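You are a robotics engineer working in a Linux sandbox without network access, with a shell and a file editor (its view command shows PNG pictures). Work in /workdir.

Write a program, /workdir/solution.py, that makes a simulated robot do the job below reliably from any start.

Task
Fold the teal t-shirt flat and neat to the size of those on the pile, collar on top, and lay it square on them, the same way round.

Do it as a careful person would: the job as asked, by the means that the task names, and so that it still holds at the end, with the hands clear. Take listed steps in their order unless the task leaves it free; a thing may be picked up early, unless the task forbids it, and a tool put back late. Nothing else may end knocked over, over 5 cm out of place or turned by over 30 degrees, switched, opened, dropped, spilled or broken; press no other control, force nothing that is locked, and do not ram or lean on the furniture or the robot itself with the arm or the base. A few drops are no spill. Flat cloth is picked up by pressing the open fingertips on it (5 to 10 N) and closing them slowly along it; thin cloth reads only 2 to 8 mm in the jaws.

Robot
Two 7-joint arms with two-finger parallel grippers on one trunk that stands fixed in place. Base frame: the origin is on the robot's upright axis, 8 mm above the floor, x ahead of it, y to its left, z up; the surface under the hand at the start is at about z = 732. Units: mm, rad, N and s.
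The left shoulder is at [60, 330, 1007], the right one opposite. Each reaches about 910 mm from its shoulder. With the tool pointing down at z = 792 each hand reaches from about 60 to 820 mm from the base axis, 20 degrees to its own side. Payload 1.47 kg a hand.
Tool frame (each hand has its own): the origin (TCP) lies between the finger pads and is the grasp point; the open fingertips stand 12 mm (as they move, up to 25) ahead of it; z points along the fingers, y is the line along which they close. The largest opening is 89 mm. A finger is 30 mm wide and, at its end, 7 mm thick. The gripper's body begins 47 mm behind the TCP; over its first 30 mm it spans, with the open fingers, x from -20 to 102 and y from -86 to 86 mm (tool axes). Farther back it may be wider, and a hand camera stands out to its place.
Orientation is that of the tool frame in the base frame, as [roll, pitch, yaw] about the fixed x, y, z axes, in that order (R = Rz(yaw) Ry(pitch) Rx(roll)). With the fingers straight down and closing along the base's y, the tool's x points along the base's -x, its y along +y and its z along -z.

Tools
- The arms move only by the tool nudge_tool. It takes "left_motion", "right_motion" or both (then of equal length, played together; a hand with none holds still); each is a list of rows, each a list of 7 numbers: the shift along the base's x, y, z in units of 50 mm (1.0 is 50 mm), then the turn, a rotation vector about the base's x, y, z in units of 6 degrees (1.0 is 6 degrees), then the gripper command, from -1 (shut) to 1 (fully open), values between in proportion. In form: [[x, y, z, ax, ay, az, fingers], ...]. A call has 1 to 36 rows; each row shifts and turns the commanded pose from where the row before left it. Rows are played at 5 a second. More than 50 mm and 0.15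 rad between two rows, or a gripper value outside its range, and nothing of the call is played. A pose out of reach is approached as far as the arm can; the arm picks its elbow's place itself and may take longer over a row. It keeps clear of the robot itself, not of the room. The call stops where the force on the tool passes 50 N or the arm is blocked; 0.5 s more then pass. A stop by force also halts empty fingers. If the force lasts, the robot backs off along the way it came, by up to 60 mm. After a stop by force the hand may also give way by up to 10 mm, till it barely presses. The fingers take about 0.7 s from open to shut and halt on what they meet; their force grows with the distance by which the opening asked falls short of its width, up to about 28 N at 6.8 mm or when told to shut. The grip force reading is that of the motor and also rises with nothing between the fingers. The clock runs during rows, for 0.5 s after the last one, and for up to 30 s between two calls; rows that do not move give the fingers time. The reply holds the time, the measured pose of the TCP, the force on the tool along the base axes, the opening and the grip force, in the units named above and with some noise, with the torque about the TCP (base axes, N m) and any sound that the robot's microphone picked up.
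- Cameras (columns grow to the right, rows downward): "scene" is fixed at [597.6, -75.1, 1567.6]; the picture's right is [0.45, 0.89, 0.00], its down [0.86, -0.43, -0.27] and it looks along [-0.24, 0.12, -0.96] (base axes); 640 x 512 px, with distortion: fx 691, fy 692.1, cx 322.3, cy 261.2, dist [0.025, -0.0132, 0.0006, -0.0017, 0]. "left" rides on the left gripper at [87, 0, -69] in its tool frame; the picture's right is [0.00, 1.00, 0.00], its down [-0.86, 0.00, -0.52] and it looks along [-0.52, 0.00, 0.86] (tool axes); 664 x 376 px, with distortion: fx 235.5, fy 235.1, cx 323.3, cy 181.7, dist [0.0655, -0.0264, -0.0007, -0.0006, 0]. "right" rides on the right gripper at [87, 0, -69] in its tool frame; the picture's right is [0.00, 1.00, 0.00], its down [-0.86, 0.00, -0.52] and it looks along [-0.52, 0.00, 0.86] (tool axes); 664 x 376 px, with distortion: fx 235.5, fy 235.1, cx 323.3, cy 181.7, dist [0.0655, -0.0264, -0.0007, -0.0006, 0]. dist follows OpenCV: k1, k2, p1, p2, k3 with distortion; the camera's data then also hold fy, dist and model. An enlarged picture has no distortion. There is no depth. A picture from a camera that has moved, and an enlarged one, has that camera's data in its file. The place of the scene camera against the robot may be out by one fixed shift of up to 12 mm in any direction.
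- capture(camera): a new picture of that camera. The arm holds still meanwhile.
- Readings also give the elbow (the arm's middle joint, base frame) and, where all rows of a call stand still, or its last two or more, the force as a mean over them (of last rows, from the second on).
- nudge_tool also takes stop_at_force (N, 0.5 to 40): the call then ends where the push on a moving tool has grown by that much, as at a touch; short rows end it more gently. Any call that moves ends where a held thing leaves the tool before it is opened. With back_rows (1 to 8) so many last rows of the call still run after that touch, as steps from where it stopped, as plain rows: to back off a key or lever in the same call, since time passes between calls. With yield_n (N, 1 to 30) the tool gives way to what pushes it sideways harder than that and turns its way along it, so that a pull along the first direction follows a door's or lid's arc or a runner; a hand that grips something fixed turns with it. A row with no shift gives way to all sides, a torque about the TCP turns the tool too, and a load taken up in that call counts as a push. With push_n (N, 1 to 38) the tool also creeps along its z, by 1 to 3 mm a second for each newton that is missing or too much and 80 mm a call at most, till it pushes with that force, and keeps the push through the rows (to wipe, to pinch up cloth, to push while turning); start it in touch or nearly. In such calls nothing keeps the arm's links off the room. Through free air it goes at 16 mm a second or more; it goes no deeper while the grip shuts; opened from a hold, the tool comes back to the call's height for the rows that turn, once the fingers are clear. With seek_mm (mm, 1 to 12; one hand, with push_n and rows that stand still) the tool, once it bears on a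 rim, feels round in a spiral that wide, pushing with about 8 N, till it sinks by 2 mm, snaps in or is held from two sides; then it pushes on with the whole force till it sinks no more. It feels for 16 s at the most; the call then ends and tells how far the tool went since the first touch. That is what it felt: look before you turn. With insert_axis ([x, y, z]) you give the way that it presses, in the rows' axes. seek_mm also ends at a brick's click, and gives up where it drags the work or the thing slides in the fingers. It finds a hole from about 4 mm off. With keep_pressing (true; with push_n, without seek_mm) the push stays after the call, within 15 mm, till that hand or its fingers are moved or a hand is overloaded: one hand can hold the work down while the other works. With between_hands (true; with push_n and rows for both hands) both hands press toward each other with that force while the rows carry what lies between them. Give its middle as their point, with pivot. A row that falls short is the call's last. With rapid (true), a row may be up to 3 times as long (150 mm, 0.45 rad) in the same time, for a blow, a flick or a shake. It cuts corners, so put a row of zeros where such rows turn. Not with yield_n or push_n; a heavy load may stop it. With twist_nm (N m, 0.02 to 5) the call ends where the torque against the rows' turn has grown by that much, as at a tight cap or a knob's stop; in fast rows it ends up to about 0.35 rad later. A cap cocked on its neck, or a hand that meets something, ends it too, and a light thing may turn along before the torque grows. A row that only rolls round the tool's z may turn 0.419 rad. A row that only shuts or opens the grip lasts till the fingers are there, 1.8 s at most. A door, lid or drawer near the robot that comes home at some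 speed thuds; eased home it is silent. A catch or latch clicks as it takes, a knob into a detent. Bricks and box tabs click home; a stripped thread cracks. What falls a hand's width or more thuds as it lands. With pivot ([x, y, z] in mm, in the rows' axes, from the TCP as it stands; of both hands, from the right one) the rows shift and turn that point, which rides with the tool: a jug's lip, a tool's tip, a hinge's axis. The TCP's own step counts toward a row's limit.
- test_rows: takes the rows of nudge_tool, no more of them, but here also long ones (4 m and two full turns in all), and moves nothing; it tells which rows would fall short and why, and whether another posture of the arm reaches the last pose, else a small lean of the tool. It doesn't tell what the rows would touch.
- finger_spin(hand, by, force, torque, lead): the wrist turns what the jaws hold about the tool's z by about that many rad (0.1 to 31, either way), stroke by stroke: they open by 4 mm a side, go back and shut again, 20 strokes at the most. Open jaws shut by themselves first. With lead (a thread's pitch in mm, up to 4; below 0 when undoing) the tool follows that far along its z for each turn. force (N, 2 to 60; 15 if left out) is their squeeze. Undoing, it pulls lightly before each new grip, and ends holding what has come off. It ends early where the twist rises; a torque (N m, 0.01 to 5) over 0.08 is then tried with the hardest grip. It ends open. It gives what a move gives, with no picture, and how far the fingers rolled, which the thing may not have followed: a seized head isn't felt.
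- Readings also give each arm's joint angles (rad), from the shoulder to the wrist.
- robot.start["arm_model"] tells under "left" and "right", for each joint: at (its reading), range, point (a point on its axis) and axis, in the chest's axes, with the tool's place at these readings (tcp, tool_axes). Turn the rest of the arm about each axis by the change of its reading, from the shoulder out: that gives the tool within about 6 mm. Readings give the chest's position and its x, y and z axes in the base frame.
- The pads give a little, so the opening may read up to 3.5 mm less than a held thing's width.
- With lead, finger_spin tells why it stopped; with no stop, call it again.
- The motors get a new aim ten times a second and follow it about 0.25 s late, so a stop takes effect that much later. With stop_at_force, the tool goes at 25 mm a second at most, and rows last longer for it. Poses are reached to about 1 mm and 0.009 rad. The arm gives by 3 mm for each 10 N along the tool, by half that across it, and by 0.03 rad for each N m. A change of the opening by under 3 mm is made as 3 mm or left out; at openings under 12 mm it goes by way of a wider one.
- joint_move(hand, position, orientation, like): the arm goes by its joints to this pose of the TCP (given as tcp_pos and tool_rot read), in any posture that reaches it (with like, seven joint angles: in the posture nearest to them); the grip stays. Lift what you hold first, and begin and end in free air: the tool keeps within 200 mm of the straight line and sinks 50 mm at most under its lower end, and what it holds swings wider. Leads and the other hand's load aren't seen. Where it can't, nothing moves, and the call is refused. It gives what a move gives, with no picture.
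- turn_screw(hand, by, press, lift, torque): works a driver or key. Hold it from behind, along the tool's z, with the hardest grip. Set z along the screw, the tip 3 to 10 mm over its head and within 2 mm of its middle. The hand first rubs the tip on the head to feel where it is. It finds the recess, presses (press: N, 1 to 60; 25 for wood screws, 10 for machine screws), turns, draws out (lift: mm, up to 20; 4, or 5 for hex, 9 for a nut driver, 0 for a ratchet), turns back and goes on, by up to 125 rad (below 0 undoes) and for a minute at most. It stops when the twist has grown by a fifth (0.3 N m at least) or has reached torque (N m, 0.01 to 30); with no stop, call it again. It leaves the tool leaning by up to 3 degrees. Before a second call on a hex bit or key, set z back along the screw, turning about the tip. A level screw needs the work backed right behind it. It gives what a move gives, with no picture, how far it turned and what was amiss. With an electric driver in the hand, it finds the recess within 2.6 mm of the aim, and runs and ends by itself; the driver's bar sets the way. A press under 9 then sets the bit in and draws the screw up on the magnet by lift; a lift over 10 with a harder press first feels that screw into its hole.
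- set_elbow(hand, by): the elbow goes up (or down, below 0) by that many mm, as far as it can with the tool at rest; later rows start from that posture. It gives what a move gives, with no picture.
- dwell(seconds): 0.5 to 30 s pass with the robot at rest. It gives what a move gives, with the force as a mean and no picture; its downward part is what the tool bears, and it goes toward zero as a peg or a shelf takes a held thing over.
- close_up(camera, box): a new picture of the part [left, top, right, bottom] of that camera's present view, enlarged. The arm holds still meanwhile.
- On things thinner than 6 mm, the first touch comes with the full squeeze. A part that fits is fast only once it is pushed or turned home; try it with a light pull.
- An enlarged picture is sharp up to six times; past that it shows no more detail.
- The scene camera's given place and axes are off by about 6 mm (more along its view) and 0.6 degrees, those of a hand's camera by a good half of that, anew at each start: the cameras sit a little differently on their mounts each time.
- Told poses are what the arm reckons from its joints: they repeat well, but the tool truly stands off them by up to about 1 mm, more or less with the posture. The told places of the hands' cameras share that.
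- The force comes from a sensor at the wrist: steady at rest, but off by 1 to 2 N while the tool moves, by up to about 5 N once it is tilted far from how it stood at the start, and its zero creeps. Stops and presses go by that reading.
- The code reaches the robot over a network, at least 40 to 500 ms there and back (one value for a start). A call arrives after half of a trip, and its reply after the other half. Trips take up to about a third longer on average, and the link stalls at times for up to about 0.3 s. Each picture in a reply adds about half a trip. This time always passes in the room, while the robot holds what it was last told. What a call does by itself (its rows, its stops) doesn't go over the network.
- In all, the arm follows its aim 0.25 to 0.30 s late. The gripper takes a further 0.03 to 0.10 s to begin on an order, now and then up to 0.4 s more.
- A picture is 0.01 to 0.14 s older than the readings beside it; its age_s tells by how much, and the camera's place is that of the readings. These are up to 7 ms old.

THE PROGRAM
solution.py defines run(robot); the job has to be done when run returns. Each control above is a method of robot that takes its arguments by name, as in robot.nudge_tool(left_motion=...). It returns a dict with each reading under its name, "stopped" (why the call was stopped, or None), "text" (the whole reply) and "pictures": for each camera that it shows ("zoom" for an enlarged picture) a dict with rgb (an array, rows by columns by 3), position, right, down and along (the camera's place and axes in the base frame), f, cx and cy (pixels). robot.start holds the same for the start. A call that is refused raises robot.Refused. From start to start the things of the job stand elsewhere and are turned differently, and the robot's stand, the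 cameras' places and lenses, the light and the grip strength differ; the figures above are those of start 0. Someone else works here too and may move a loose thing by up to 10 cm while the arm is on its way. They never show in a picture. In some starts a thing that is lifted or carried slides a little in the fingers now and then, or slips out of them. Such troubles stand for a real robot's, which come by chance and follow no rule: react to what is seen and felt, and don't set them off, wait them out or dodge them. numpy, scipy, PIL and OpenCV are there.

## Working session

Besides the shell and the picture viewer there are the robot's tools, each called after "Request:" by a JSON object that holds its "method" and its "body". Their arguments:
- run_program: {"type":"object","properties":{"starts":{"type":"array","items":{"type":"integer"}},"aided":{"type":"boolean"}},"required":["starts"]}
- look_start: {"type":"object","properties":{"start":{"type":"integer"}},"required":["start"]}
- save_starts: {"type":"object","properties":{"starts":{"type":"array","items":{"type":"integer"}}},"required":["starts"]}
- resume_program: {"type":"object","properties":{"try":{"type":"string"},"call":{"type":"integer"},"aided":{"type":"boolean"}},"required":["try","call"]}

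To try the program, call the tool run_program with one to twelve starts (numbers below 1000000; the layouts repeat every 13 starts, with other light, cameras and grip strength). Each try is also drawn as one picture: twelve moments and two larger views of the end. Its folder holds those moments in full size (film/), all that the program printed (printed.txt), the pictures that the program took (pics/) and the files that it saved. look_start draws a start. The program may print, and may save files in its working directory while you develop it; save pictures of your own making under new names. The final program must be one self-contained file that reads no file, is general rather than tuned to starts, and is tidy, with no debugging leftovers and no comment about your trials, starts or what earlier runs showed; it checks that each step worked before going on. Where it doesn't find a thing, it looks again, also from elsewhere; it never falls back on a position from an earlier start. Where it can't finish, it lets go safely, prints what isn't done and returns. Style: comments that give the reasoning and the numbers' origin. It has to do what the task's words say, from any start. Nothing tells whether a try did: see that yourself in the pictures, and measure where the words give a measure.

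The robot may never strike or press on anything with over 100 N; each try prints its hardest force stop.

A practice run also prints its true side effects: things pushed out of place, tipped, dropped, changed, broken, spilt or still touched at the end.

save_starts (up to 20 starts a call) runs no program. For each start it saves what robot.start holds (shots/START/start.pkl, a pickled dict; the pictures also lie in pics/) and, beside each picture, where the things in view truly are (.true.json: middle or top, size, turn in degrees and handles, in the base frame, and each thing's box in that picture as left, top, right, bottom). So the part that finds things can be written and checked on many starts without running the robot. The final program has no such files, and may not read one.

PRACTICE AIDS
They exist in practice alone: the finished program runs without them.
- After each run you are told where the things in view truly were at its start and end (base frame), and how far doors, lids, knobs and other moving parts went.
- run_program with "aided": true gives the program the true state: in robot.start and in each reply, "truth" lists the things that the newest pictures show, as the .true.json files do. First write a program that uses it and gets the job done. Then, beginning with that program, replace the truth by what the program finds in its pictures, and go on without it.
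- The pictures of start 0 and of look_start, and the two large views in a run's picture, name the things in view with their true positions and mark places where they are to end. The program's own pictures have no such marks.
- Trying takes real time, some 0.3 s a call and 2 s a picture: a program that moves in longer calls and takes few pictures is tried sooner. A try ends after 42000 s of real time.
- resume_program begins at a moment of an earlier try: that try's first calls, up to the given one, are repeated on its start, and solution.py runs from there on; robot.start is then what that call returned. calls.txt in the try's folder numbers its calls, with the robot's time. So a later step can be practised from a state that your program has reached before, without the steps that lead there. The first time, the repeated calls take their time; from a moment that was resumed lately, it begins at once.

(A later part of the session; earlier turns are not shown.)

```bash
cd /workdir && cat src/00_head.py src/05_dbg.py src/10_see.py
```

```text
import contextlib
import functools
import itertools

import cv2
import numpy as np
from scipy import ndimage, optimize
from scipy.spatial import cKDTree
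from scipy.spatial.transform import Rotation

HANDS = ("left", "right")
OTHER = {"left": "right", "right": "left"}
UP = np.array([0.0, 0.0, 1.0])


class Setback(Exception):
    """A step did not work; the shirt can be taken up again from where it lies."""


class OutOfReach(Setback):
    """A step cannot be done in the way asked; nothing has moved."""


class GiveUp(Exception):
    """The job cannot be finished."""


# ------------------------------------------------------------------ geometry

def norm(v):
    return np.linalg.norm(v, axis=-1)


def unit(v):
    return np.asarray(v, float) / max(norm(v), 1e-9)


def direction(angle):
    return np.stack([np.cos(angle), np.sin(angle)], -1)


def bearing(v):
    v = np.asarray(v)
    return np.arctan2(v[..., 1], v[..., 0])


def wrap(angle):
    return (angle + np.pi) % (2 * np.pi) - np.pi


def leftward(v):
    """v turned by a quarter turn, anticlockwise as seen from above."""
    v = np.asarray(v)
    return np.stack([-v[..., 1], v[..., 0]], -1)


def turn(axis, angle):
    return Rotation.from_rotvec(np.asarray(axis, float) * angle).as_matrix()


def turn_between(start, end):
    return Rotation.from_matrix(end @ start.T).as_rotvec()


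def swing(towards, angle):
    """The turn that swings downward-pointing fingertips towards a level direction."""
    return turn([towards[1], -towards[0], 0.0], angle)


def tool(heading, lean=0.0):
    """Fingers down, camera side towards heading, tips swung that way by lean."""
    return swing(direction(heading), lean) @ turn(UP, heading) @ np.diag([1.0, -1.0, -1.0])


import time as _time, pickle as _pickle
_T0 = _time.time()
_DBG = dict(n=0, calls=0, sim=0.0, truth=None)
def log(*a):
    with open('log.txt', 'a') as f:
        with np.printoptions(precision=2, suppress=True, linewidth=200):
            print(f"[{_time.time()-_T0:5.0f} {_DBG['sim']:5.1f} c{_DBG['calls']}]", *[np.round(np.clip(x, -9999, 9999)).astype(int).tolist() if isinstance(x, np.ndarray) and x.size and np.abs(x).max() > 20 else (round(float(x), 2) if isinstance(x, (float, np.floating)) else x) for x in a], file=f)
def note(reply):
    _DBG['calls'] += 1
    _DBG['sim'] = reply.get('time', _DBG['sim'])
    for t in reply.get('truth') or []:
        if 'teal' in t['name']: _DBG['truth'] = t
        if 'orange' in t['name']: _DBG['pile'] = t
def dump(name, obj):
    _pickle.dump(obj, open(name + '.pkl', 'wb'))
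def show(name, top, rgb, lines=(), points=()):
    im = np.ascontiguousarray(rgb[..., ::-1]).copy()
    for l in lines:
        cv2.polylines(im, [np.round(top.pixel(np.asarray(l)[..., :2])).astype(np.int32)], True, (0, 255, 255), 1)
    for p in points:
        cv2.circle(im, tuple(int(v) for v in np.round(top.pixel(np.asarray(p)[:2]))), 4, (255, 0, 255), 1)
    t = _DBG['truth']
    if t:
        for p, c in zip(t['own_corners'] + [t['neck']], [(0, 0, 255), (0, 0, 255), (255, 0, 0), (255, 0, 0), (255, 255, 255)]):
            cv2.circle(im, tuple(int(v) for v in np.round(top.pixel(np.array(p[:2])))), 2, c, -1)
        log('truth', name, {k: v for k, v in t.items() if k not in ('name', 'box')})
    _DBG['n'] += 1
    cv2.imwrite(f"v{_DBG['n']:02d}_{name}.jpg", im.transpose(1, 0, 2)[::-1, ::-1], [cv2.IMWRITE_JPEG_QUALITY, 92])


VARIANTS = {}
def record(job, sight, picture, hand, height):
    name = _DBG.get('name', 'heap')
    log('look', name, sight.area, sight.print_area, sight.whole)
    show(name, sight.top, sight.rgb, [], []); dump(f"s{_DBG['n']:02d}", dict(mask=np.packbits(sight.mask), origin=sight.top.origin, truth=_DBG['truth'], z=job.z, name=name, print_area=sight.print_area, call=_DBG['calls'] + 1,
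        table=job.table_edge, pile=(job.pile.origin, job.pile.angle), pile_height=job.pile_height, hands=job.hands, where=job.where, shirt=_DBG.get('shirt')))
    px = project(picture, np.c_[sight.edge, np.full(len(sight.edge), job.z + height)]); px = px[px[:, 0] > -5000]
    lo, hi = np.maximum(px.min(0) - 16, 0), np.minimum(px.max(0) + 16, (663, 375))
    cv2.imwrite(f"z{_DBG['n']:02d}_{name}.jpg", job.arms.picture(hand, [int(v) for v in (*lo, *hi)])['rgb'][..., ::-1])
def side_view(job, hand):
    target = job.at(job.pile.origin, 50)
    job.arms.go([({hand: job.arms.viewpoint(hand, job.at(job.pile.place((200, 110)), 290), target)}, BRISK)])
    p = job.arms.picture(hand); c = project(p, target[None])[0]; r = 150 * p['f'] / norm(target - p['position'])
    cv2.imwrite(f"z{_DBG['n']:02d}_xside.jpg", job.arms.picture(hand, [int(v) for v in (max(c[0]-1.3*r, 0), max(c[1]-r, 0), min(c[0]+1.3*r, 663), min(c[1]+r, 375))])['rgb'][..., ::-1])
    job.arms.go([(job.viewpoints(job.pile.origin, hand), BRISK)])


# ------------------------------------------------------------------- pictures

def project(picture, points):
    """Pixels of base-frame points; far outside the picture for points that it cannot show."""
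    rel = np.asarray(points, np.float32) - np.float32(picture["position"])
    depth = rel @ np.float32(picture["along"])
    x, y = (np.clip(rel @ np.float32(picture[axis]) / np.maximum(depth, 1), -5, 5) for axis in ("right", "down"))
    k1, k2, p1, p2, k3 = (float(k) for k in picture.get("dist", np.zeros(5)))
    r2 = x * x + y * y
    gain = 1 + r2 * (k1 + r2 * (k2 + r2 * k3))
    u = picture["cx"] + picture["f"] * (x * gain + 2 * p1 * x * y + p2 * (r2 + 2 * x * x))
    v = picture["cy"] + picture.get("fy", picture["f"]) * (y * gain + p1 * (r2 + 2 * y * y) + 2 * p2 * x * y)
    pixels = np.stack([u, v], -1).astype(np.float32)
    pixels[(depth < 1) | (gain < 0.9)] = -1e4  # past the picture's corners the lens model folds back
    return pixels


def rays(picture, pixels):
    """Base-frame directions of sight through pixels."""
    matrix = np.array([[picture["f"], 0, picture["cx"]],
                       [0, picture.get("fy", picture["f"]), picture["cy"]], [0, 0, 1]])
    flat = cv2.undistortPoints(np.array(pixels, float).reshape(-1, 1, 2), matrix,
                               np.array(picture.get("dist", np.zeros(5)), float))[:, 0]
    return flat @ np.array([picture["right"], picture["down"]]) + picture["along"]


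def on_plane(picture, pixels, z):
    """Where the sight lines through pixels meet the level plane at height z."""
    sight = rays(picture, pixels)
    eye = np.asarray(picture["position"])
    return (eye + sight * ((z - eye[2]) / np.minimum(sight[:, 2:], -1e-3)))[:, :2]


def meeting_point(eyes, sights):
    """The point nearest to several sight lines, and how far the worst of them misses it."""
    across = [np.eye(3) - np.outer(unit(s), unit(s)) for s in sights]
    point = np.linalg.lstsq(sum(across), sum(a @ e for a, e in zip(across, eyes)), rcond=None)[0]
    return point, max(norm(a @ (point - e)) for a, e in zip(across, eyes))


def balanced(picture):
    """The picture without its colour cast, judged by its bright greyish pixels (the table top)."""
    pixels = picture["rgb"][::4, ::4].reshape(-1, 3).astype(np.float32)
    bright = pixels.max(1)
    grey = (np.ptp(pixels, axis=1) < 0.22 * bright) & (bright > 90) & (bright < 250)
    if grey.mean() < 0.03:
        return picture
    cast = np.median(pixels[grey] / pixels[grey].mean(1, keepdims=True), 0)
    return dict(picture, rgb=np.clip(picture["rgb"] / cast + 0.5, 0, 255).astype(np.uint8))


def tealness(rgb):
    """How far red falls short of green and blue: about 0.5 on teal, 0 on grey, in any light."""
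    red, green, blue = cv2.split(cv2.GaussianBlur(rgb, (3, 3), 0.7).astype(np.float32))
    score = (np.minimum(green, blue) - red) / (np.maximum(green, blue) + 8)
    return np.where((blue > 0.6 * green) & (blue < 1.35 * green), score, 0)


TEAL = 0.2  # a pixel that is half shirt and half (brighter) table scores about this


def disc(radius):
    return cv2.getStructuringElement(cv2.MORPH_ELLIPSE, (2 * int(radius) + 1,) * 2)


def opened(mask, radius):
    return cv2.morphologyEx(mask.astype(np.uint8), cv2.MORPH_OPEN, disc(radius)) > 0


def grown(mask, radius):
    return cv2.dilate(mask.astype(np.uint8), disc(radius)) > 0


def largest(mask):
    count, labels, stats, _ = cv2.connectedComponentsWithStats(mask.astype(np.uint8))
    return labels == 1 + np.argmax(stats[1:, cv2.CC_STAT_AREA]) if count > 1 else mask.astype(bool)


def middle_pixel(mask):
    return np.argwhere(mask).mean(0)[::-1]


class Top:
    """A square grid on a level plane, on which pictures are laid as if seen from straight above."""

    def __init__(self, centre, half, pitch):
        self.pitch = pitch
        self.size = int(2 * half / pitch)
        self.origin = np.asarray(centre[:2], float) - half
        steps = np.arange(self.size, dtype=np.float32)
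        self.xy = self.point(np.stack(np.meshgrid(steps, steps), -1)).astype(np.float32)

    def point(self, pixel):
        return self.origin + np.asarray(pixel) * self.pitch

    def pixel(self, point):
        return (np.asarray(point) - self.origin) / self.pitch

    def lay(self, picture, z, *images):
        pixels = project(picture, np.dstack([self.xy, np.full(self.xy.shape[:2], z, np.float32)]))
        return [cv2.remap(image, pixels, None, cv2.INTER_LINEAR) for image in images]

    def read(self, image, points):
        index = np.clip(np.rint(self.pixel(points)).astype(int), 0, self.size - 1)
        return image[index[..., 1], index[..., 0]]

    def fill(self, polygon):
        mask = np.zeros((self.size, self.size), np.uint8)
        cv2.fillPoly(mask, [np.rint(self.pixel(polygon) * 16).astype(np.int32)], 1, shift=4)
        return mask > 0

    def outline(self, mask):
        """The mask's outer edge, anticlockwise as seen from above."""
        found = cv2.findContours(mask.astype(np.uint8), cv2.RETR_EXTERNAL, cv2.CHAIN_APPROX_NONE)[0]
        edge = max(found, key=cv2.contourArea)
        return self.point(edge[::1 if cv2.contourArea(edge, True) > 0 else -1, 0])

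    def depth(self, mask):
        """Distance to the mask's edge in mm: above zero inside, below outside."""
        inside, outside = (cv2.distanceTransform(m.astype(np.uint8), cv2.DIST_L2, 5) for m in (mask, ~mask))
        return np.where(mask, inside - 0.5, 0.5 - outside) * self.pitch

    def area(self, mask):
        return mask.sum() * self.pitch ** 2


def table_pixels(rgb, shirt, clear):
    """The smooth patch round the shirt that has the colour of the shirt's surroundings."""
    shade = np.log(cv2.GaussianBlur(rgb, (0, 0), 1.5).astype(np.float32) + 8)
    ring = grown(shirt, 22) & ~grown(shirt, 10) & clear
    if not ring.any():
        return ring
    change = shade - np.median(shade[ring], 0)
    light = change.mean(2)
    slope = np.hypot(*np.gradient(light))
    # Lamps and lens change the brightness across the top by far more than its tint, but slowly.
    alike = (norm(change - light[..., None]) < 0.06) & (np.abs(light) < 0.5) & (slope < 0.015) & clear
    labels = cv2.connectedComponents(opened(alike, 4).astype(np.uint8))[1]
    votes = np.bincount(labels[ring], minlength=2)[1:]
    return labels == 1 + np.argmax(votes) if votes.any() else np.zeros_like(ring)
```

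```bash
cd /workdir && cat src/20_arms.py src/30_shirt.py
```

```text
# ----------------------------------------------------------------------- arms

WIDE = 89.0                             # the jaws' largest opening
TIP = np.array([0.0, 0.0, 24.5])        # the shut fingertips, in tool axes
FINGER_HALF = 15.0                      # half a finger's width
LENS = np.array([87.0, 0.0, -69.0])     # the hand camera, in tool axes
# Balls that enclose the fingers, the gripper, the wrist and the camera: x, y, z from the tips, and radius.
HAND_SHAPE = np.array([(0, 12, -15, 20), (0, -12, -15, 20), (0, 25, -48, 26), (0, -25, -48, 26),
                       (0, 40, -88, 34), (0, -40, -88, 34), (0, 22, -130, 44), (0, -22, -130, 44),
                       (0, 0, -180, 46), (0, 0, -230, 50), (0, 0, -280, 56),
                       (94, 0, -110, 34), (58, 0, -155, 22)], float)
HAND_GAP = 8.0                          # the least room left between the two hands
WRIST_TURN = 2.3                        # of the wrist's 3.05 rad either way; the arm's posture uses up the rest
STRAIGHT = np.eye(3)                    # no turn
CARRY, BRISK = 45.0, 90.0               # mm a row: with cloth in the jaws, and with empty hands


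def shortening(opening):
    """How far the fingertips draw back as they open: they swing on 55 mm links, straight at 18 mm."""
    return 54.4 - np.sqrt(55.0 ** 2 - (opening / 2 - 9) ** 2)


class Pose:
    """Where a hand's fingertips are, how the tool is turned and how far the jaws are open."""

    def __init__(self, point, rot, opening):
        self.point, self.rot, self.opening = np.asarray(point, float), rot, opening

    @property
    def tcp(self):
        return self.point - self.rot @ TIP

    def moved(self, shift=0.0, opening=None):
        return Pose(self.point + shift, self.rot, self.opening if opening is None else opening)

    def lowest(self):
        """Height of the lowest corner of the fingertips and of the gripper's body."""
        tips = [(x, y * (self.opening / 2 + 7), -shortening(self.opening))
                for x in (-FINGER_HALF, FINGER_HALF) for y in (-1, 1)]
        body = [(x, y, -47 - TIP[2]) for x in (-20, 102) for y in (-86, 86)]
        return self.point[2] + np.min(np.array(tips + body) @ self.rot[2])

    def resting(self, z):
        """The pose, raised or lowered till its lowest corner is at z."""
        return self.moved((z - self.lowest()) * UP)

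    def gap(self, other):
        """Clear distance between two hands; the robot's own check leaves out grippers and cameras."""
        mine, theirs = (pose.point + HAND_SHAPE[:, :3] @ pose.rot.T for pose in (self, other))
        return np.min(norm(mine[:, None] - theirs) - HAND_SHAPE[:, 3:] - HAND_SHAPE[:, 3])

    def towards(self, other, share):
        return Pose(self.point + (other.point - self.point) * share,
                    turn(turn_between(self.rot, other.rot), share) @ self.rot,
                    self.opening + (other.opening - self.opening) * share)


class Arms:
    """Moves the hands along paths. A path is a list of legs: ({hand: Pose}, mm a row)."""

    def __init__(self, robot):
        self.robot = robot
        self.state = robot.start
        self.aim = {hand: self.measured(hand) for hand in HANDS}
        for hand in HANDS: #D
            if self.aim[hand].opening < 15 and self.state[hand + '_finger_force'] > 5: self.aim[hand].opening = 0 #D
        note(robot.start); _DBG['calls'] = 0 #D
        self.floor = 870.0  # the least height for a wrist's middle; set when the table has been felt
        self.shoulder = {}
        for hand in HANDS:
            model = robot.start["arm_model"][hand]
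            joints = np.array(model["point"])
            self.shoulder[hand] = joints[0] + self.state["chest position"]
        # Both arms are built alike. 20 mm are kept back from the stretched arm's span.
        self.span = norm(joints[3] - joints[0]) + norm(joints[4] - joints[3]) - 20
        hand_axis, from_wrist = np.array(model["tool_axes"][2]), np.array(model["tcp"]) - joints[4]
        self.hand_length = from_wrist @ hand_axis + TIP[2]
        self.hand_offset = norm(np.cross(from_wrist, hand_axis))

    def measured(self, hand):
        rot = Rotation.from_euler("xyz", self.state[hand + "_tool_rot"]).as_matrix()
        return Pose(self.state[hand + "_tcp_pos"] + rot @ TIP, rot, self.state[hand + "_gripper_width"])

    def force(self, hand):
        return np.array(self.state[hand + "_contact_force"])

    def holds(self, hand):
        """Empty jaws shut to nothing; the thinnest pinch of cloth keeps them about 2 mm apart."""
        return self.aim[hand].opening == 0 and self.state[hand + "_gripper_width"] > 0.7

    def cramped(self, hand):
        """Whether the upper arm has rolled so far that one more errand could take it to its end."""
        return abs(self.state[hand + "_joint angles"][2]) > 1.0

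    # What the arms can reach

    def outward(self, hand, point):
        return unit(point[:2] - self.shoulder[hand][:2])

    def stretch(self, hand, pose):
        """Distance from shoulder to wrist, which sits off the tool's axis on the shoulder's side."""
        rel = pose.point - self.hand_length * pose.rot[:, 2] - self.shoulder[hand]
        along = rel @ pose.rot[:, 2]
        return np.hypot(along, norm(rel - along * pose.rot[:, 2]) - self.hand_offset)

    def wrist_height(self, pose):
        return pose.point[2] - self.hand_length * pose.rot[2, 2] - self.hand_offset * norm(pose.rot[:2, 2])

    def reaches(self, hand, pose):
        return self.stretch(hand, pose) <= self.span

    def lean_needed(self, hand, places, z):
        """The outward lean, in degrees, that lets the fingertips reach these places; 999 if none does."""
        leans = np.radians(np.arange(0, 91, 5))
        rise = z - self.shoulder[hand][2] + self.hand_length * np.cos(leans) - self.hand_offset * np.sin(leans)
        reach = self.hand_length * np.sin(leans) + self.hand_offset * np.cos(leans)
        reach = np.where(np.abs(rise) < self.span, reach + np.sqrt(np.abs(self.span ** 2 - rise ** 2)), 0)
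        last = np.argmax(reach) + 1
        distance = norm(np.asarray(places)[..., :2] - self.shoulder[hand][:2])
        lean = np.interp(distance, reach[:last], np.degrees(leans[:last]), right=999)
        return np.where(distance < 250, 999, lean)  # nearer than this the hand meets its own arm's foot

    def eased(self, hand, pose):
        """The pose, with the tool leant outward as far as it must be to get there."""
        step = swing(self.outward(hand, pose.point), np.radians(3))
        while not self.reaches(hand, pose):
            leant = Pose(pose.point, step @ pose.rot, pose.opening)
            if self.wrist_height(leant) < self.floor or self.stretch(hand, leant) > self.stretch(hand, pose):
                break
            pose = leant
        return pose

    def viewpoint(self, hand, eye, target):
        """The pose that sees target from eye, or from as near to eye as the arm gets."""
        eye = np.array(eye, float)
        for _ in range(40):
            outward = self.outward(hand, eye)
            sight = unit(target - eye)
            # With 24 degrees of lean the spot under the camera lies in the picture's finger-free part.
            rot = swing(unit(sight[:2]), np.arccos(-sight[2])) @ tool(bearing(outward), np.radians(24))
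            pose = Pose(eye + rot @ (TIP - LENS), rot, WIDE)
            if self.reaches(hand, pose):
                break
            eye -= np.append(15 * outward, 3)
        return pose

    # Moving

    @staticmethod
    def row(a, b):
        return [*((b.tcp - a.tcp) / 50).tolist(), *(np.degrees(turn_between(a.rot, b.rot)) / 6).tolist(),
                float(np.clip(2 * b.opening / WIDE - 1, -1, 1))]

    def rows(self, path, whole=False):
        """The path as rows for each hand (with whole, one row a leg), and the poses in which it ends."""
        now = {hand: self.aim[hand] for poses, _ in path for hand in poses}
        rows = {hand: [] for hand in now}
        for poses, pace in path:
            count = 1
            for hand, pose in poses.items():
                angle = norm(turn_between(now[hand].rot, pose.rot))
                way = norm(pose.point - now[hand].point) + TIP[2] * angle
                jaws = abs(pose.opening - now[hand].opening)
                # A plain row may turn 0.15 rad, a rapid one more; the jaws make about 30 mm in a row.
                count = max(count, way / pace, angle / (0.24 if pace > CARRY else 0.14), jaws / 30)
            count = 1 if whole else int(np.ceil(count - 1e-6))
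            for hand, start in now.items():
                steps = [start.towards(poses.get(hand, start), k / count) for k in range(count + 1)]
                rows[hand] += [self.row(a, b) for a, b in zip(steps, steps[1:])]
            now.update(poses)
        return rows, now

    def hands_clear(self, path):
        now = dict(self.aim)
        for poses, _ in path:
            for share in (0.33, 0.66, 1):
                left, right = (now[hand].towards(poses.get(hand, now[hand]), share) for hand in HANDS)
                if left.gap(right) < HAND_GAP:
                    return False
            now.update(poses)
        return True

    def can(self, path):
        """Whether the robot finds the whole path in reach and clear of itself."""
        rows, _ = self.rows(path[:36], whole=True)
        try:
            text = self.robot.test_rows(**{hand + "_motion": rows[hand] for hand in rows})["text"]
        except self.robot.Refused as refusal:
            text = str(refusal)
        note({}); 'every row' in text or log('test', text) #D
        return "every row is in reach" in text

    def go(self, path, **options):
        """Plays a path; returns why it was stopped, or None."""
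        rows, ends = self.rows(path)
        if max(pace for _, pace in path) > CARRY:
            options["rapid"] = True
        for first in range(0, max(map(len, rows.values())), 36):
            self.state = self.robot.nudge_tool(
                **{hand + "_motion": rows[hand][first:first + 36] for hand in rows}, **options)
            note(self.state) #D
            stopped = self.state["stopped"] or ("an arm fell short" if "out of reach" in self.state["text"] else None)
            if stopped:
                break
        for hand, end in ends.items():
            # Rows count from the commanded pose. Where a hand was stopped, that is where it stands.
            there = self.measured(hand)
            short = norm(there.point - end.point) > 8 or norm(turn_between(there.rot, end.rot)) > 0.06
            log(' ', hand[0], len(rows[hand]), there.point, 'w', there.opening, 'F', self.force(hand), 'q', np.array(self.state[hand + '_joint angles']).round(1), *(('SHORT', there.point - end.point, norm(turn_between(there.rot, end.rot))) if short else ())) #D
            self.aim[hand] = there.moved(opening=end.opening) if short or stopped else end
        extra = [l for l in self.state['text'].split('\n') if not l.startswith(('left_', 'right_', 'chest', 'time', 'left joints', 'right joints', 'truth'))] #D
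        if extra: log('   !', ' / '.join(extra).split('; the commanded')[0][:300]) #D
        return stopped

    def swing_to(self, hand, pose):
        """Goes to a pose by the joints, into the elbow-up posture that leaves the wrist most room."""
        place = pose.point - self.shoulder[hand]
        sign = self.robot.start["arm_model"][hand]["axis"][0][2]
        self.state = self.robot.joint_move(
            hand=hand, position=pose.tcp.tolist(), like=[float(sign * bearing(place)), 0, 0, 1.8, 0, 1.2, 0],
            orientation=Rotation.from_matrix(pose.rot).as_euler("xyz").tolist())
        note(self.state); log('  jm', hand, np.array(self.state[hand + '_joint angles']).round(1)) #D
        self.aim[hand] = self.measured(hand).moved(opening=self.aim[hand].opening)

    # Seeing

    def picture(self, hand, box=None):
        """A picture of a hand camera, whole or enlarged; "clear" marks what its fingers do not hide."""
        reply = self.robot.capture(camera=hand) if box is None else self.robot.close_up(camera=hand, box=box)
        note(reply) #D
        picture = balanced(reply["pictures"][hand if box is None else "zoom"])
        return dict(picture, clear=self.clear_of_fingers(hand, picture))

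    def clear_of_fingers(self, hand, picture):
        pose = self.measured(hand)
        clear = np.ones(picture["rgb"].shape[:2], np.uint8)
        for side in (-1, 1):
            # A finger and its links, a few mm too large: (half width, thickness, distance from the tip).
            shape = [(x * half, side * (pose.opening / 2 + y), z - shortening(pose.opening))
                     for half, thick, z in ((19, 12, 3), (20, 20, -35), (22, 40, -60))
                     for x in (-1, 1) for y in (-5, thick)]
            pixels = project(dict(picture, dist=np.zeros(5)), pose.point + np.array(shape) @ pose.rot.T)
            cv2.fillConvexPoly(clear, cv2.convexHull(np.rint(pixels).astype(np.int32)), 0)
        return clear > 0


# ------------------------------------------------------------------ the shirt

# A flat t-shirt's outline, in mm: across from its middle line, and along from the hem to the collar.
HEM, ARMPIT, CUFF_LOW, CUFF_TOP, SHOULDER, NECK = np.array(
    [(155, 0), (156, 250), (195, 245), (240, 322), (145, 384), (47, 427)], float)
HALF_OUTLINE = np.array([HEM, ARMPIT, CUFF_LOW, CUFF_TOP, SHOULDER, NECK, (20, 414)])
MIRROR = np.array([-1.0, 1.0])
OUTLINE = np.vstack([HALF_OUTLINE, (HALF_OUTLINE * MIRROR)[::-1]])


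def traced(polygon, step):
    """Evenly spaced points round a closed polygon."""
    ring = np.vstack([polygon, polygon[:1]])
    way = np.append(0, np.cumsum(norm(np.diff(ring, axis=0))))
    marks = np.arange(0, way[-1], step)
    return np.stack([np.interp(marks, way, ring[:, k]) for k in (0, 1)], -1)


TRACE = traced(OUTLINE, 8)
BODY_TRACE = TRACE[(TRACE[:, 1] >= SHOULDER[1]) | (TRACE[:, 1] < 220)]  # the sleeves lie too variously to count

# A folded shirt like those on the pile, about its middle. The hem lies level with the shoulders' corners.
WIDTH, LENGTH = 188.0, 229.0
CORNER = np.array([WIDTH / 2, np.interp(WIDTH / 2, (NECK[0], SHOULDER[0]), (NECK[1], SHOULDER[1]))])
HALF_FOLDED = np.array([(WIDTH / 2, NECK[1] - LENGTH), CORNER, *HALF_OUTLINE[-2:]]) - (0, NECK[1] - LENGTH / 2)
FOLDED = np.vstack([HALF_FOLDED, (HALF_FOLDED * MIRROR)[::-1]])


class Frame:
    """A garment's own axes on the table: across, and along towards its collar."""

    def __init__(self, origin, angle):
        self.origin, self.angle = np.asarray(origin, float), angle
        self.along = direction(angle)
        self.across = -leftward(self.along)

    def way(self, own):
        return np.asarray(own) @ np.array([self.across, self.along])

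    def place(self, own):
        return self.origin + self.way(own)

    def own(self, place):
        return (np.asarray(place) - self.origin) @ np.array([self.across, self.along]).T


def fit_outline(edge, model, frames):
    """Slides the model's points onto an edge from several first guesses: the best frame and its mean miss."""
    tree = cKDTree(edge)

    def slid(frame, limits):
        for limit in limits:
            miss, index = tree.query(frame.place(model))
            weight = 1 / (1 + (miss / limit) ** 2) ** 2
            own, seen = (np.average(points, 0, weight) for points in (model, edge[index]))
            m = ((model - own) * weight[:, None]).T @ (edge[index] - seen)
            angle = np.arctan2(m[0, 1] - m[1, 0], m[0, 0] + m[1, 1]) + np.pi / 2
            frame = Frame(seen - Frame((0, 0), angle).way(own), angle)
        return frame, np.minimum(tree.query(frame.place(model))[0], 30).mean()

    best, _ = min((slid(frame, (60, 60, 40, 40, 25, 25, 15, 15)) for frame in frames), key=lambda result: result[1])
    return slid(best, np.linspace(30, 10, 40))


def fit_folded(edge):
    """The frame of a folded shirt with this outline, and the mean miss."""
    centre, _, angle = cv2.minAreaRect(edge.astype(np.float32))
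    return fit_outline(edge, traced(FOLDED, 5), [Frame(centre, np.radians(angle + 90 * k)) for k in range(4)])


def coloured(rgb):
    """Pixels of a strong colour other than teal."""
    hsv = cv2.cvtColor(cv2.GaussianBlur(rgb, (3, 3), 0.7), cv2.COLOR_RGB2HSV)
    return (hsv[..., 1] > 105) & (hsv[..., 2] > 70) & (tealness(rgb) < TEAL / 2)


def cloth_score(rgb):
    """Like tealness, but the chest print counts as cloth too. Also marks the print."""
    score = tealness(rgb)
    teal = opened(score > TEAL, 1)
    within = np.zeros(score.shape, np.uint8)
    if teal.any():
        cv2.fillConvexPoly(within, cv2.convexHull(np.argwhere(teal & largest(grown(teal, 3)))[:, ::-1]), 1)
    red, green, blue = cv2.split(cv2.GaussianBlur(rgb, (3, 3), 0.7).astype(np.float32))
    # Yellow, and its blend with teal, lacks blue; the orange of the pile also lacks green.
    yellow = np.where((within > 0) & (green > 0.76 * red), (green - blue) / (green + 8), 0)
    return np.maximum(score, yellow), (yellow > 0.4) & (red > 0.9 * green)


class Sight:
    """The shirt as seen from above: what one picture shows as cloth and no other as bare."""

    def __init__(self, pictures, centre, z, half=450):
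        self.top = top = Top(centre, half, 2.0)
        score = np.full((top.size, top.size), np.inf, np.float32)
        printed = np.zeros(score.shape, bool)
        for picture in pictures:
            layers = np.dstack([*cloth_score(picture["rgb"]), picture["clear"]])
            cloth, colour, clear = cv2.split(top.lay(picture, z, layers.astype(np.float32))[0])
            score = np.where(clear > 0.99, np.minimum(score, cloth), score)
            printed |= colour > 0.5
        self.unseen = np.isinf(score)
        self.mask = ndimage.binary_fill_holes(largest(opened((score > TEAL) & ~self.unseen, 1)))
        self.area = top.area(self.mask)
        if self.area < 3000:
            raise Setback("the shirt is not in view")
        self.print_area = top.area(printed & ~grown(~self.mask, 3))
        self.edge = top.outline(self.mask)
        self.centre = top.point(middle_pixel(self.mask))
        self.whole = (grown(self.mask, 2) & self.unseen).sum() < 15
        self.rgb = np.zeros((top.size, top.size, 3), np.uint8) #D
        for p in pictures: #D
            rgb, clear = top.lay(p, z, p['rgb'], p['clear'].astype(np.float32)); self.rgb[clear > 0.99] = rgb[clear > 0.99] #D

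    def inward(self, place, radius=35):
        """From a place on the edge towards the cloth round it."""
        cloth = self.top.xy[self.mask]
        return unit(cloth[norm(cloth - place) < radius].mean(0) - place)

    def edge_along(self, place, way):
        """Where a line from a place on the cloth leaves it."""
        line = place + np.arange(0, 300)[:, None] * unit(way)
        return line[np.argmin(self.top.read(self.mask, line))]

    def reach(self, frame, way, low, high):
        """How far the outline reaches along one of the frame's axes, between two marks on the other."""
        own = frame.own(self.edge)
        other = own @ np.abs(way[::-1])
        return np.max(own[(other >= low) & (other <= high)] @ way, initial=-np.inf)

    def tips(self):
        """The corners of the outline, sharpest first, each with the share of cloth in a disc round it."""
        kernel = disc(30 / self.top.pitch).astype(np.float32)
        share = self.top.read(cv2.filter2D(self.mask.astype(np.float32), -1, kernel / kernel.sum()), self.edge)
        found = []
        for k in np.argsort(share):
            if share[k] < 0.44 and all(norm(self.edge[k] - place) > 45 for place, _ in found):
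                found.append((self.edge[k], share[k]))
        return found

    def neck(self):
        """The neck's frame, if the outline shows it: a shallow notch between two tips, on a line of symmetry."""
        hull = np.sort(cv2.convexHull(self.edge.astype(np.float32), returnPoints=False)[:, 0])
        best, neck = 0.835, None  # about the hollow of a shoulder, up to 83 % of a flat shirt mirrors onto itself
        for i, j in zip(hull, np.roll(hull, -1)):
            a, b = self.edge[[i, j]]
            half = norm(b - a) / 2
            if not 0.7 < half / NECK[0] < 1.3 or norm((a + b) / 2 - self.centre) < 178:
                continue
            chord = Frame((a + b) / 2, bearing(leftward(a - b)))
            notch = chord.own(np.roll(self.edge, -i, 0)[:(j - i) % len(self.edge)])
            depth = -notch[np.abs(notch[:, 0]) < 15, 1].mean()
            # 40 mm from the tips, flat shoulders have fallen away by 18 mm.
            falls = [-self.reach(chord, (0, 1), u - 5, u + 5) for u in (half + 40, -half - 40)]
            axis = Frame(chord.origin, bearing(chord.origin - self.centre))
            symmetry = self.top.read(self.mask, axis.place(axis.own(self.top.xy[self.mask]) * MIRROR)).mean()
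            if 4 < depth < 28 and 2 < min(falls) and max(falls) < 45 and symmetry > best:
                best, neck = symmetry, axis
        return neck

    def beside(self, neck, distance):
        """The places on the outline at this distance either side of the neck."""
        edge = np.roll(self.edge, -np.argmin(norm(self.edge - neck.origin)), 0)
        return edge[norm(edge - neck.origin) > distance][[0, -1]]
```

```bash
cd /workdir && cat src/40_bench.py
```

```text
# ------------------------------------------------------------------ the bench

class Grip:
    """A pinch: the pose with the jaws open, the pose with them shut, and the held spot in tool axes."""

    def __init__(self, hand, start, shut, spot, strain):
        self.hand, self.start, self.shut, self.strain = hand, start, shut, strain
        self.place, self.z = spot[:2], spot[2]
        self.spot = (spot - shut.point) @ shut.rot

    def pose(self, spot, turned):
        """The pose that brings the held spot there, with the tool turned from how it took hold."""
        rot = turned @ self.shut.rot
        return Pose(spot - rot @ self.spot, rot, 0)


class Bench:
    """The table, the pile on it, and the plain things the hands do there."""

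    def __init__(self, robot):
        self.robot = robot
        self.arms = Arms(robot)
        self.hands = HANDS      # those that reach the table
        self.z = 750.0          # the usual height of a table, till it is seen and felt
        self.where = None       # the shirt's last known place

    def at(self, place, height):
        return np.array([place[0], place[1], self.z + height])

    def go(self, path, **options):
        stopped = self.arms.go(path, **options)
        if stopped:
            raise Setback(stopped)

    # Finding things

    def survey(self):
        arms = self.arms
        pictures = []
        for camera, picture in self.robot.start["pictures"].items():
            clear = (arms.clear_of_fingers(camera, picture) if camera in HANDS
                     else np.ones(picture["rgb"].shape[:2], bool))
            pictures.append(dict(balanced(picture), clear=clear, camera=camera))
        blobs = [largest(opened(tealness(p["rgb"]) > TEAL, 2)) for p in pictures]
        best = int(np.argmax([blob.sum() for blob in blobs]))
        self.where = on_plane(pictures[best], middle_pixel(blobs[best]), self.z)[0]
        self.hands = tuple(h for h in HANDS if norm(self.where - arms.shoulder[h][:2]) < 1000)
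        self.settle(self.viewpoints(self.where))
        near = [arms.picture(hand) for hand in self.hands]
        if len(self.hands) == 1:
            hand = self.hands[0]
            aside = 250 * leftward(arms.outward(hand, self.where)) * (1 if hand == "left" else -1)
            self.go([({hand: arms.viewpoint(hand, self.at(self.where + aside, 520), self.at(self.where, 0))}, BRISK)])
            near.append(arms.picture(hand))
        middles = [rays(p, middle_pixel(largest(opened(tealness(p["rgb"]) > TEAL, 2))))[0] for p in near]
        heap, _ = meeting_point([p["position"] for p in near], middles)
        log('heap', heap, _) #D
        self.where, self.z = heap[:2], heap[2]
        pictures = near + [p for p, blob in zip(pictures, blobs) if p["camera"] in HANDS and blob.sum() > 1500]
        self.map_table(pictures)
        self.feel_table(Sight(near, self.where, self.z))
        self.map_table(pictures)
        self.find_pile()
        self.pile_height = self.feel(self.placer, self.pile.origin, self.pile_height) + 2 - self.z
        self.go([(self.viewpoints(self.where), BRISK)])
        show('table', self.plan, self.plan.lay(near[-1], self.z, near[-1]['rgb'])[0], [self.table_edge, self.pile.place(FOLDED)]) #D

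    def settle(self, poses):
        """Takes the arms to these poses in their easiest posture. One may have to wait for the other."""
        waiting = list(poses)
        for hand in 2 * waiting:
            if hand in waiting:
                try:
                    self.arms.swing_to(hand, poses[hand])
                    waiting.remove(hand)
                except self.robot.Refused:
                    continue
        if waiting:
            self.arms.go([(poses, BRISK)])

    def map_table(self, pictures):
        self.plan = plan = Top(self.where, 900, 5.0)
        seen = np.zeros((plan.size, plan.size), bool)
        for picture in pictures:
            shirt = largest(opened(tealness(picture["rgb"]) > TEAL, 2))
            patch = grown(table_pixels(picture["rgb"], shirt, picture["clear"]), 3)  # blur ate the rim
            seen |= plan.lay(picture, self.z, patch.astype(np.float32))[0] > 0.5
        self.table_edge = cv2.convexHull(plan.outline(seen).astype(np.float32))[:, 0]
        self.on_table = plan.depth(plan.fill(self.table_edge))
        self.pile_height = 42.0
        colour = np.zeros_like(seen)
        for picture in pictures[:2]:
            colour |= plan.lay(picture, self.z + 35, coloured(picture["rgb"]).astype(np.float32))[0] > 0.5
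        pile = largest(opened(colour & (self.on_table > -30), 4))
        self.pile = Frame(plan.point(middle_pixel(pile)), 0)
        self.off_pile = -plan.depth(pile)
        self.placer = min(self.hands, key=lambda hand: norm(self.pile.origin - self.arms.shoulder[hand][:2]))

    def find_pile(self):
        """Measures the pile from straight above, where its height does not shift its outline."""
        hand = self.placer
        for height in (380, 520, 380, 450):
            self.go([(self.viewpoints(self.pile.origin, hand, height), BRISK)])
            picture = self.arms.picture(hand)
            top = Top(self.pile.origin, 320, 2.0)
            # The outline is that of the top shirt's rounded edges, 10 mm under its top; shade hides 4 mm.
            colour, = top.lay(picture, self.z + self.pile_height - 10, coloured(picture["rgb"]).astype(np.float32))
            mask = (colour > 0.5) & (self.plan.read(self.on_table, top.xy) > -30)
            mask &= grown(largest(opened(mask, 12)), 12)
            if not mask.any():
                continue
            self.pile, miss = fit_folded(top.outline(grown(mask, 2)))
            log('pile', self.pile.origin, np.degrees(wrap(self.pile.angle)), miss, np.ptp(self.pile.own(top.outline(mask)), axis=0), _DBG.get('pile')) #D
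            self.off_pile = -self.plan.depth(self.plan.fill(self.pile.place(FOLDED)))
            if miss < 5:
                return True
        return False

    def feel(self, hand, place, height):
        """Touches what the pictures put at about this height; returns its true z."""
        above = self.arms.eased(hand, Pose(self.at(place, height + 40), tool(bearing(self.arms.outward(hand, place))), 18))
        high = self.arms.eased(hand, above.moved(100 * UP))
        self.go([({hand: high}, BRISK), ({hand: above}, 30)])
        if not self.arms.go([({hand: above.moved(-100 * UP)}, 3)], stop_at_force=4):
            raise GiveUp("the table is not where the pictures put it")
        z = self.arms.measured(hand).lowest()
        log('felt', self.z + height, z) #D
        self.go([({hand: high}, CARRY)])
        return z

    def feel_table(self, sight):
        """Finds the table's height by touching a bare place."""
        places = self.plan.xy[::4, ::4].reshape(-1, 2)
        room = np.minimum(self.room(places), cKDTree(sight.top.xy[sight.mask][::7]).query(places)[0])
        hand = self.hands[0]
        cost = (norm(places - self.arms.aim[hand].point[:2]) + 50 * self.arms.lean_needed(hand, places, self.z)
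                + 20 * np.maximum(130 - room, 0))
        self.z = self.feel(hand, places[np.argmin(cost)], 0)
        self.arms.floor = self.z + 110  # a wrist's radius, and room for the pile under it

    def room(self, places):
        """Distance from the table's edge or the pile, whichever is nearer."""
        return np.minimum(self.plan.read(self.on_table, places), self.plan.read(self.off_pile, places) - 20)

    def aside(self, hand, places):
        """A pose in which this hand is out of the way while the other works at these places."""
        side = 1 if hand == "left" else -1
        y = side * max(np.max(side * np.asarray(places)[:, 1]) + 350, 330)
        point = self.at((420, y), 400)
        return self.arms.eased(hand, Pose(point, tool(bearing(self.arms.outward(hand, point)), 0.3), WIDE))

    def viewpoints(self, place, only=None, height=520):
        """Poses that look at a place: from both sides, or with only one hand from straight above."""
        views = {}
        for hand in self.hands:
            alone = only or len(self.hands) == 1
            eye = place + (0 if alone else np.array([-40, 200 if hand == "left" else -200]))
            views[hand] = (self.aside(hand, [place]) if only == OTHER[hand]
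                           else self.arms.viewpoint(hand, self.at(eye, height), self.at(place, 0)))
        return views

    def look(self, height=4, only=None):
        """Looks at the shirt, whose edges lie at about this height, till all of it is in view."""
        for _ in range(3):
            views = self.viewpoints(self.where, only)
            if any(norm(self.arms.aim[hand].point - pose.point) > 50 for hand, pose in views.items()):
                self.arms.go([(views, BRISK)])
            if cramped := {hand: pose for hand, pose in views.items() if self.arms.cramped(hand)}:
                self.settle(cramped)
            pictures = [self.arms.picture(hand) for hand in self.hands if only != OTHER[hand]]
            sight = Sight(pictures, self.where, self.z + height)
            self.where = sight.centre
            if sight.whole:
                break
        record(self, sight, pictures[0], only or self.hands[0], height) #D
        return sight

    # Taking hold and letting go

    def hands_for(self, a, b):
        """Which hand takes which of two places so that the arms do not cross."""
        return min((HANDS, HANDS[::-1]), key=lambda hands: sum(
            norm(place - self.arms.shoulder[hand][:2]) for hand, place in zip(hands, (a, b))))

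    def abreast(self, left, right):
        """1 if hands at these places stand side by side, 0 if one is behind the other, below 0 if crossed."""
        ahead = sum(direction(bearing((left + right) / 2 - self.arms.shoulder[hand][:2])) for hand in HANDS)
        return np.sin(bearing(left - right) - bearing(ahead))

    def effort(self, *places):
        """The lean, in degrees, that it takes to get a hand to each of one or two places, with the arms uncrossed."""
        efforts = []
        for hands in itertools.permutations(self.hands, len(places)):
            at = dict(zip(hands, places))
            crossed = len(at) == 2 and self.abreast(at["left"], at["right"]) < -0.6
            leans = np.array([self.arms.lean_needed(hand, place, self.z) for hand, place in at.items()])
            nearness = np.array([300 - norm(place - self.arms.shoulder[hand][:2]) for hand, place in at.items()])
            efforts.append(999 * crossed + np.sum(leans + np.clip(6 * (leans - 34), 0, 300) + np.maximum(nearness, 0) / 2, 0))
        return np.min(efforts, 0)

    def grips(self, place, across, opening, slack, sweep=True, rake=0.0, hands=None):
        """The ways to pinch at place, shutting along `across` or up to slack (rad) off it.

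        With sweep, one finger stays at the place and the other comes to it, moving along `across`;
        rake lifts the first of them, for thick cloth. Far places need a lean. The tool leans only
        about its closing line, so that both fingertips still meet the table."""
        found = []
        for hand in hands or self.hands:
            if self.plan.read(self.on_table, place) < 5 or self.arms.lean_needed(hand, place, self.z) > 90:
                continue
            outward = bearing(self.arms.outward(hand, place))
            own = []
            for flip, off in itertools.product((0, np.pi), np.linspace(-slack, slack, 7)):
                heading = wrap(bearing(leftward(across)) + flip + off - outward)
                if abs(heading) > WRIST_TURN:
                    continue
                closing = direction(bearing(across) + off)
                for lean in np.radians(np.arange(-18, 49, 6)):
                    rot = swing(closing, rake) @ tool(outward + heading, lean)
                    # A leaning finger touches with its rear corner, so that is what goes to the place.
                    ahead = 0.7 * FINGER_HALF * np.clip(lean / 0.35, -1, 1) * direction(outward + heading)
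                    shut = Pose(self.at(place + ahead, 0), rot, 0).resting(self.z)
                    travel = sweep * opening / 2 * rot[:, 1] * np.sign(rot[:2, 1] @ closing)
                    start = shut.moved(-travel, opening).resting(self.z)
                    if self.arms.reaches(hand, start) and self.clear_of_pile(start):
                        own.append(Grip(hand, start, shut, self.at(place, 0), abs(lean) + abs(off) + abs(heading) / 20))
            found += sorted(own, key=lambda grip: grip.strain)[:24]
        return found

    def clear_of_pile(self, pose):
        fingers = np.array([(x, y * (pose.opening / 2 + thick), z) for x in (-FINGER_HALF, FINGER_HALF)
                            for y in (-1, 1) for thick, z in ((7, 0), (20, -self.pile_height))])
        # The shirts under the top one stick out by up to 14 mm.
        return self.plan.read(self.off_pile, pose.point[:2] + fingers @ pose.rot[:2].T).min() > 16

    def edge_grips(self, edge, inward, bite, slack=0.8, **options):
        """The ways to take an edge: one finger holds the cloth down, the other turns the edge up against it."""
        return self.grips(edge + bite * inward, inward, bite + 10, slack, **options)

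    def held(self, grip, place, height, turned=STRAIGHT):
        """The pose that holds the pinched spot there, leant as reach demands, with the camera off the table."""
        pose = grip.pose(self.at(place, height), turned)
        dip = np.arcsin(-pose.rot[2, 0]) - 0.4
        if dip > 0:
            pose.rot = swing(unit(pose.rot[:2, 0]), dip) @ pose.rot
        pose = grip.pose(self.at(place, height), self.arms.eased(grip.hand, pose).rot @ grip.shut.rot.T)
        ground = self.pile_height if self.plan.read(self.off_pile, place) < 0 else 0
        return pose.resting(max(pose.lowest(), self.z + max(min(height, ground + 12), ground)))

    def twisted(self, grip, place, angle):
        """The tool's turn about the upright by this angle, or as far as the wrist follows at that place."""
        heading = wrap(bearing(grip.shut.rot[:, 0]) - bearing(self.arms.outward(grip.hand, place)))
        return turn(UP, np.clip(heading + angle, -WRIST_TURN, WRIST_TURN) - heading)

    def choose(self, spots, route, tests=8):
        """The easiest grips on one or two spots that can follow a route, with the poses along it.

        route(spot's number, grip) gives the (place, height, turn of the tool) to pass."""
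        arms = self.arms

        def able(number, grips):
            for grip in grips:
                steps = route(number, grip)
                poses = [self.held(grip, *step) for step in steps]
                if all(arms.stretch(grip.hand, pose) < arms.span + 8 for pose in poses):
                    eased = max(norm(turn_between(step[2] @ grip.shut.rot, pose.rot)) for step, pose in zip(steps, poses))
                    yield grip.strain + 0.7 * eased + (arms.stretch(grip.hand, grip.shut) / 900) ** 2, grip, poses

        choices = []
        for choice in itertools.product(*itertools.starmap(able, enumerate(spots))):
            costs, grips, poses = zip(*choice)
            gap = np.inf
            if len(grips) == 2:
                gap = 0 if grips[0].hand == grips[1].hand else min(a.gap(b) for a, b in zip(*poses))
            if gap > HAND_GAP:
                steps = [{grip.hand: pose for grip, pose in zip(grips, step)} for step in zip(*poses)]
                choices.append((sum(costs) + 3 / gap, {grip.hand: grip for grip in grips}, steps))
        refused = []
        for cost, grips, steps in sorted(choices, key=lambda choice: choice[0]):
            # When the same hands have failed at the same spots again and again, the others get their turn.
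            if refused.count(list(grips)) >= tests:
                continue
            path = self.approach(grips, steps) + [({hand: grip.start for hand, grip in grips.items()}, CARRY)]
            path += [(step, CARRY) for step in steps]
            if arms.hands_clear(path + self.rise(steps[-1])):
                if arms.can(path):
                    log('grips', cost, [(h, int(np.degrees(bearing(g.shut.rot[:, 0]))), int(np.degrees(np.arcsin(np.clip(g.shut.rot[2, 0], -1, 1)))), int(np.degrees(np.arccos(np.clip(-steps[-1][h].rot[2, 2], -1, 1))))) for h, g in grips.items()]) #D
                    return grips, steps
                refused.append(list(grips))
        log('no way', [len(s) for s in spots], len(choices), len(refused)) #D
        raise OutOfReach("the hands cannot get to the cloth there")

    def drawn_back(self, hand, pose, height):
        """A pose above this one and nearer to the hand's own shoulder, where it is not under the other arm."""
        return self.arms.eased(hand, pose.moved(np.append(-0.5 * height * self.arms.outward(hand, pose.point), height)))

    def approach(self, grips, steps):
        """The path that brings the open jaws to just above the cloth, and an idle hand out of the way."""
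        high = {hand: self.drawn_back(hand, grip.start, 85) for hand, grip in grips.items()}
        for hand in set(self.hands) - set(grips):
            high[hand] = self.aside(hand, [self.where] + [step[OTHER[hand]].point[:2] for step in steps])
        return [(high, BRISK), ({hand: grip.start.moved(24 * UP) for hand, grip in grips.items()}, 40)]

    def pinch(self, grips, steps, heap=False, layers=0.0, deeper=0.0):
        """Presses the open fingertips on the cloth and shuts them along it, rising by `layers` at the end."""
        arms = self.arms
        path = self.approach(grips, steps)
        # Flat cloth is pressed with about 7 N when the fingertips are sent to the level of the table top.
        level = dict.fromkeys(grips, -0.5 - deeper)

        def pressed(hands):
            return {hand: grips[hand].start.moved(level[hand] * UP) for hand in hands}

        if heap:  # its thickness is unknown and has to be felt
            self.go(path)
            path, feeling = [], list(grips)
            while feeling and (stopped := arms.go([(pressed(feeling), 5)], stop_at_force=5)):
                for hand in list(feeling):
                    height = arms.aim[hand].lowest() - self.z
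                    if f"{OTHER[hand]} hand" not in stopped or height < 3:
                        level[hand] = max(height - 2.5, -1.5)
                        feeling.remove(hand)
        path.append((pressed(grips), 8.2))
        for share in (0.25, 0.5, 0.75, 1, 1):
            rise = layers * max(2 * share - 1, 0)
            path.append(({hand: grip.start.towards(grip.shut, share).resting(self.z + level[hand] + rise)
                          for hand, grip in grips.items()}, 20))
        self.go(path)
        self.check_hold(grips)

    def check_hold(self, hands):
        for hand in hands:
            if not self.arms.holds(hand):
                raise Setback(f"the {hand} hand has no cloth")

    def release(self, poses, outwards, stroke, opening=26):
        """The legs that undo a pinch: the outer finger draws off, the inner one strokes the edge flat."""
        ajar, off = {}, {}
        for (hand, pose), outward in zip(poses.items(), outwards):
            aside = opening / 2 * pose.rot[:, 1] * np.sign(pose.rot[:2, 1] @ outward)
            ajar[hand] = self.arms.eased(hand, pose.moved(aside, opening)).resting(pose.lowest())
            off[hand] = self.arms.eased(hand, ajar[hand].moved(np.append(stroke * outward, 0))).resting(pose.lowest())
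        return [(ajar, 12), (off, 12)] + self.rise(off)

    def rise(self, poses):
        above = {hand: self.arms.eased(hand, pose.moved(50 * UP)) for hand, pose in poses.items()}
        back = {hand: self.drawn_back(hand, pose, 60) for hand, pose in above.items()}
        return [(above, 26), (back, BRISK), (self.viewpoints(self.where), BRISK)]

    def spin(self, sight, twist):
        """Lays one hand's open fingertips on the shirt and turns it on the table, where it has room for that."""
        arms = self.arms
        places = self.plan.xy[::2, ::2].reshape(-1, 2)
        cost = norm(places - sight.centre) + 5 * np.maximum(160 - self.room(places), 0)  # its corners sweep 145 mm
        goal = places[np.argmin(cost)]
        options = []
        for hand, by in itertools.product(self.hands, (twist, twist - np.sign(twist) * 2 * np.pi)):
            first = bearing(arms.outward(hand, goal)) - by / 2
            poses = [Pose(self.at(sight.centre + (goal - sight.centre) * min(2 * share, 1), 0), tool(first + by * share), WIDE)
                     for share in np.linspace(0, 1, 5)]
            options.append((abs(by) + arms.stretch(hand, poses[-1]) / 100, hand, poses))
        for _, hand, poses in sorted(options, key=lambda option: option[0]):
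            path = [({hand: poses[0].resting(self.z + 140), OTHER[hand]: self.aside(OTHER[hand], [goal])}, BRISK),
                    ({hand: poses[0].resting(self.z + 30)}, 35)]
            if arms.can(path + [({hand: pose.resting(self.z + 8)}, 20) for pose in poses]):
                break
        else:
            raise OutOfReach("no hand can turn the shirt where it lies")
        self.go(path)
        # The pads grip cloth far better than the table does, so a light touch takes all of it along.
        arms.go([({hand: poses[0].resting(self.z + 1)}, 4)], stop_at_force=3.5)
        level = arms.aim[hand].lowest()
        self.where = goal
        log('spin', hand, sight.centre, goal, level - self.z) #D
        self.go([({hand: pose.resting(level)}, 20) for pose in poses[1:]] + self.rise({hand: poses[-1].resting(level)}))
        _DBG['name'] = 'spun' #D

    def let_go(self):
        """After a setback: sets down what is still held, on free table, and takes the hands up."""
        arms = self.arms
        now = {hand: arms.aim[hand] for hand in self.hands}
        holding = [hand for hand in now if arms.holds(hand) and now[hand].point[2] > self.z + 130]
        if holding:
            middle = np.mean([now[hand].point[:2] for hand in holding], 0)
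            places = self.plan.xy[::4, ::4].reshape(-1, 2)
            cost = norm(places - middle) + 10 * np.maximum(240 - self.room(places), 0)
            for hand in now:
                cost += 10 * arms.lean_needed(hand, places + now[hand].point[:2] - middle, self.z)
            shift = np.append(places[np.argmin(cost)] - middle, 0)
            over = {hand: arms.eased(hand, pose.moved(shift)) for hand, pose in now.items()}
            arms.go([(over, CARRY), ({hand: arms.eased(hand, over[hand].resting(self.z + 70)) for hand in holding}, 35)])
        ajar = {hand: arms.aim[hand].moved(3 * UP, max(arms.aim[hand].opening, 35)) for hand in now}
        above = {hand: arms.eased(hand, pose.moved(max(self.z + 180 - pose.point[2], 0) * UP)) for hand, pose in ajar.items()}
        arms.go([(ajar, 25), (above, 35)])
        arms.go([(self.viewpoints(self.where), BRISK)])
```

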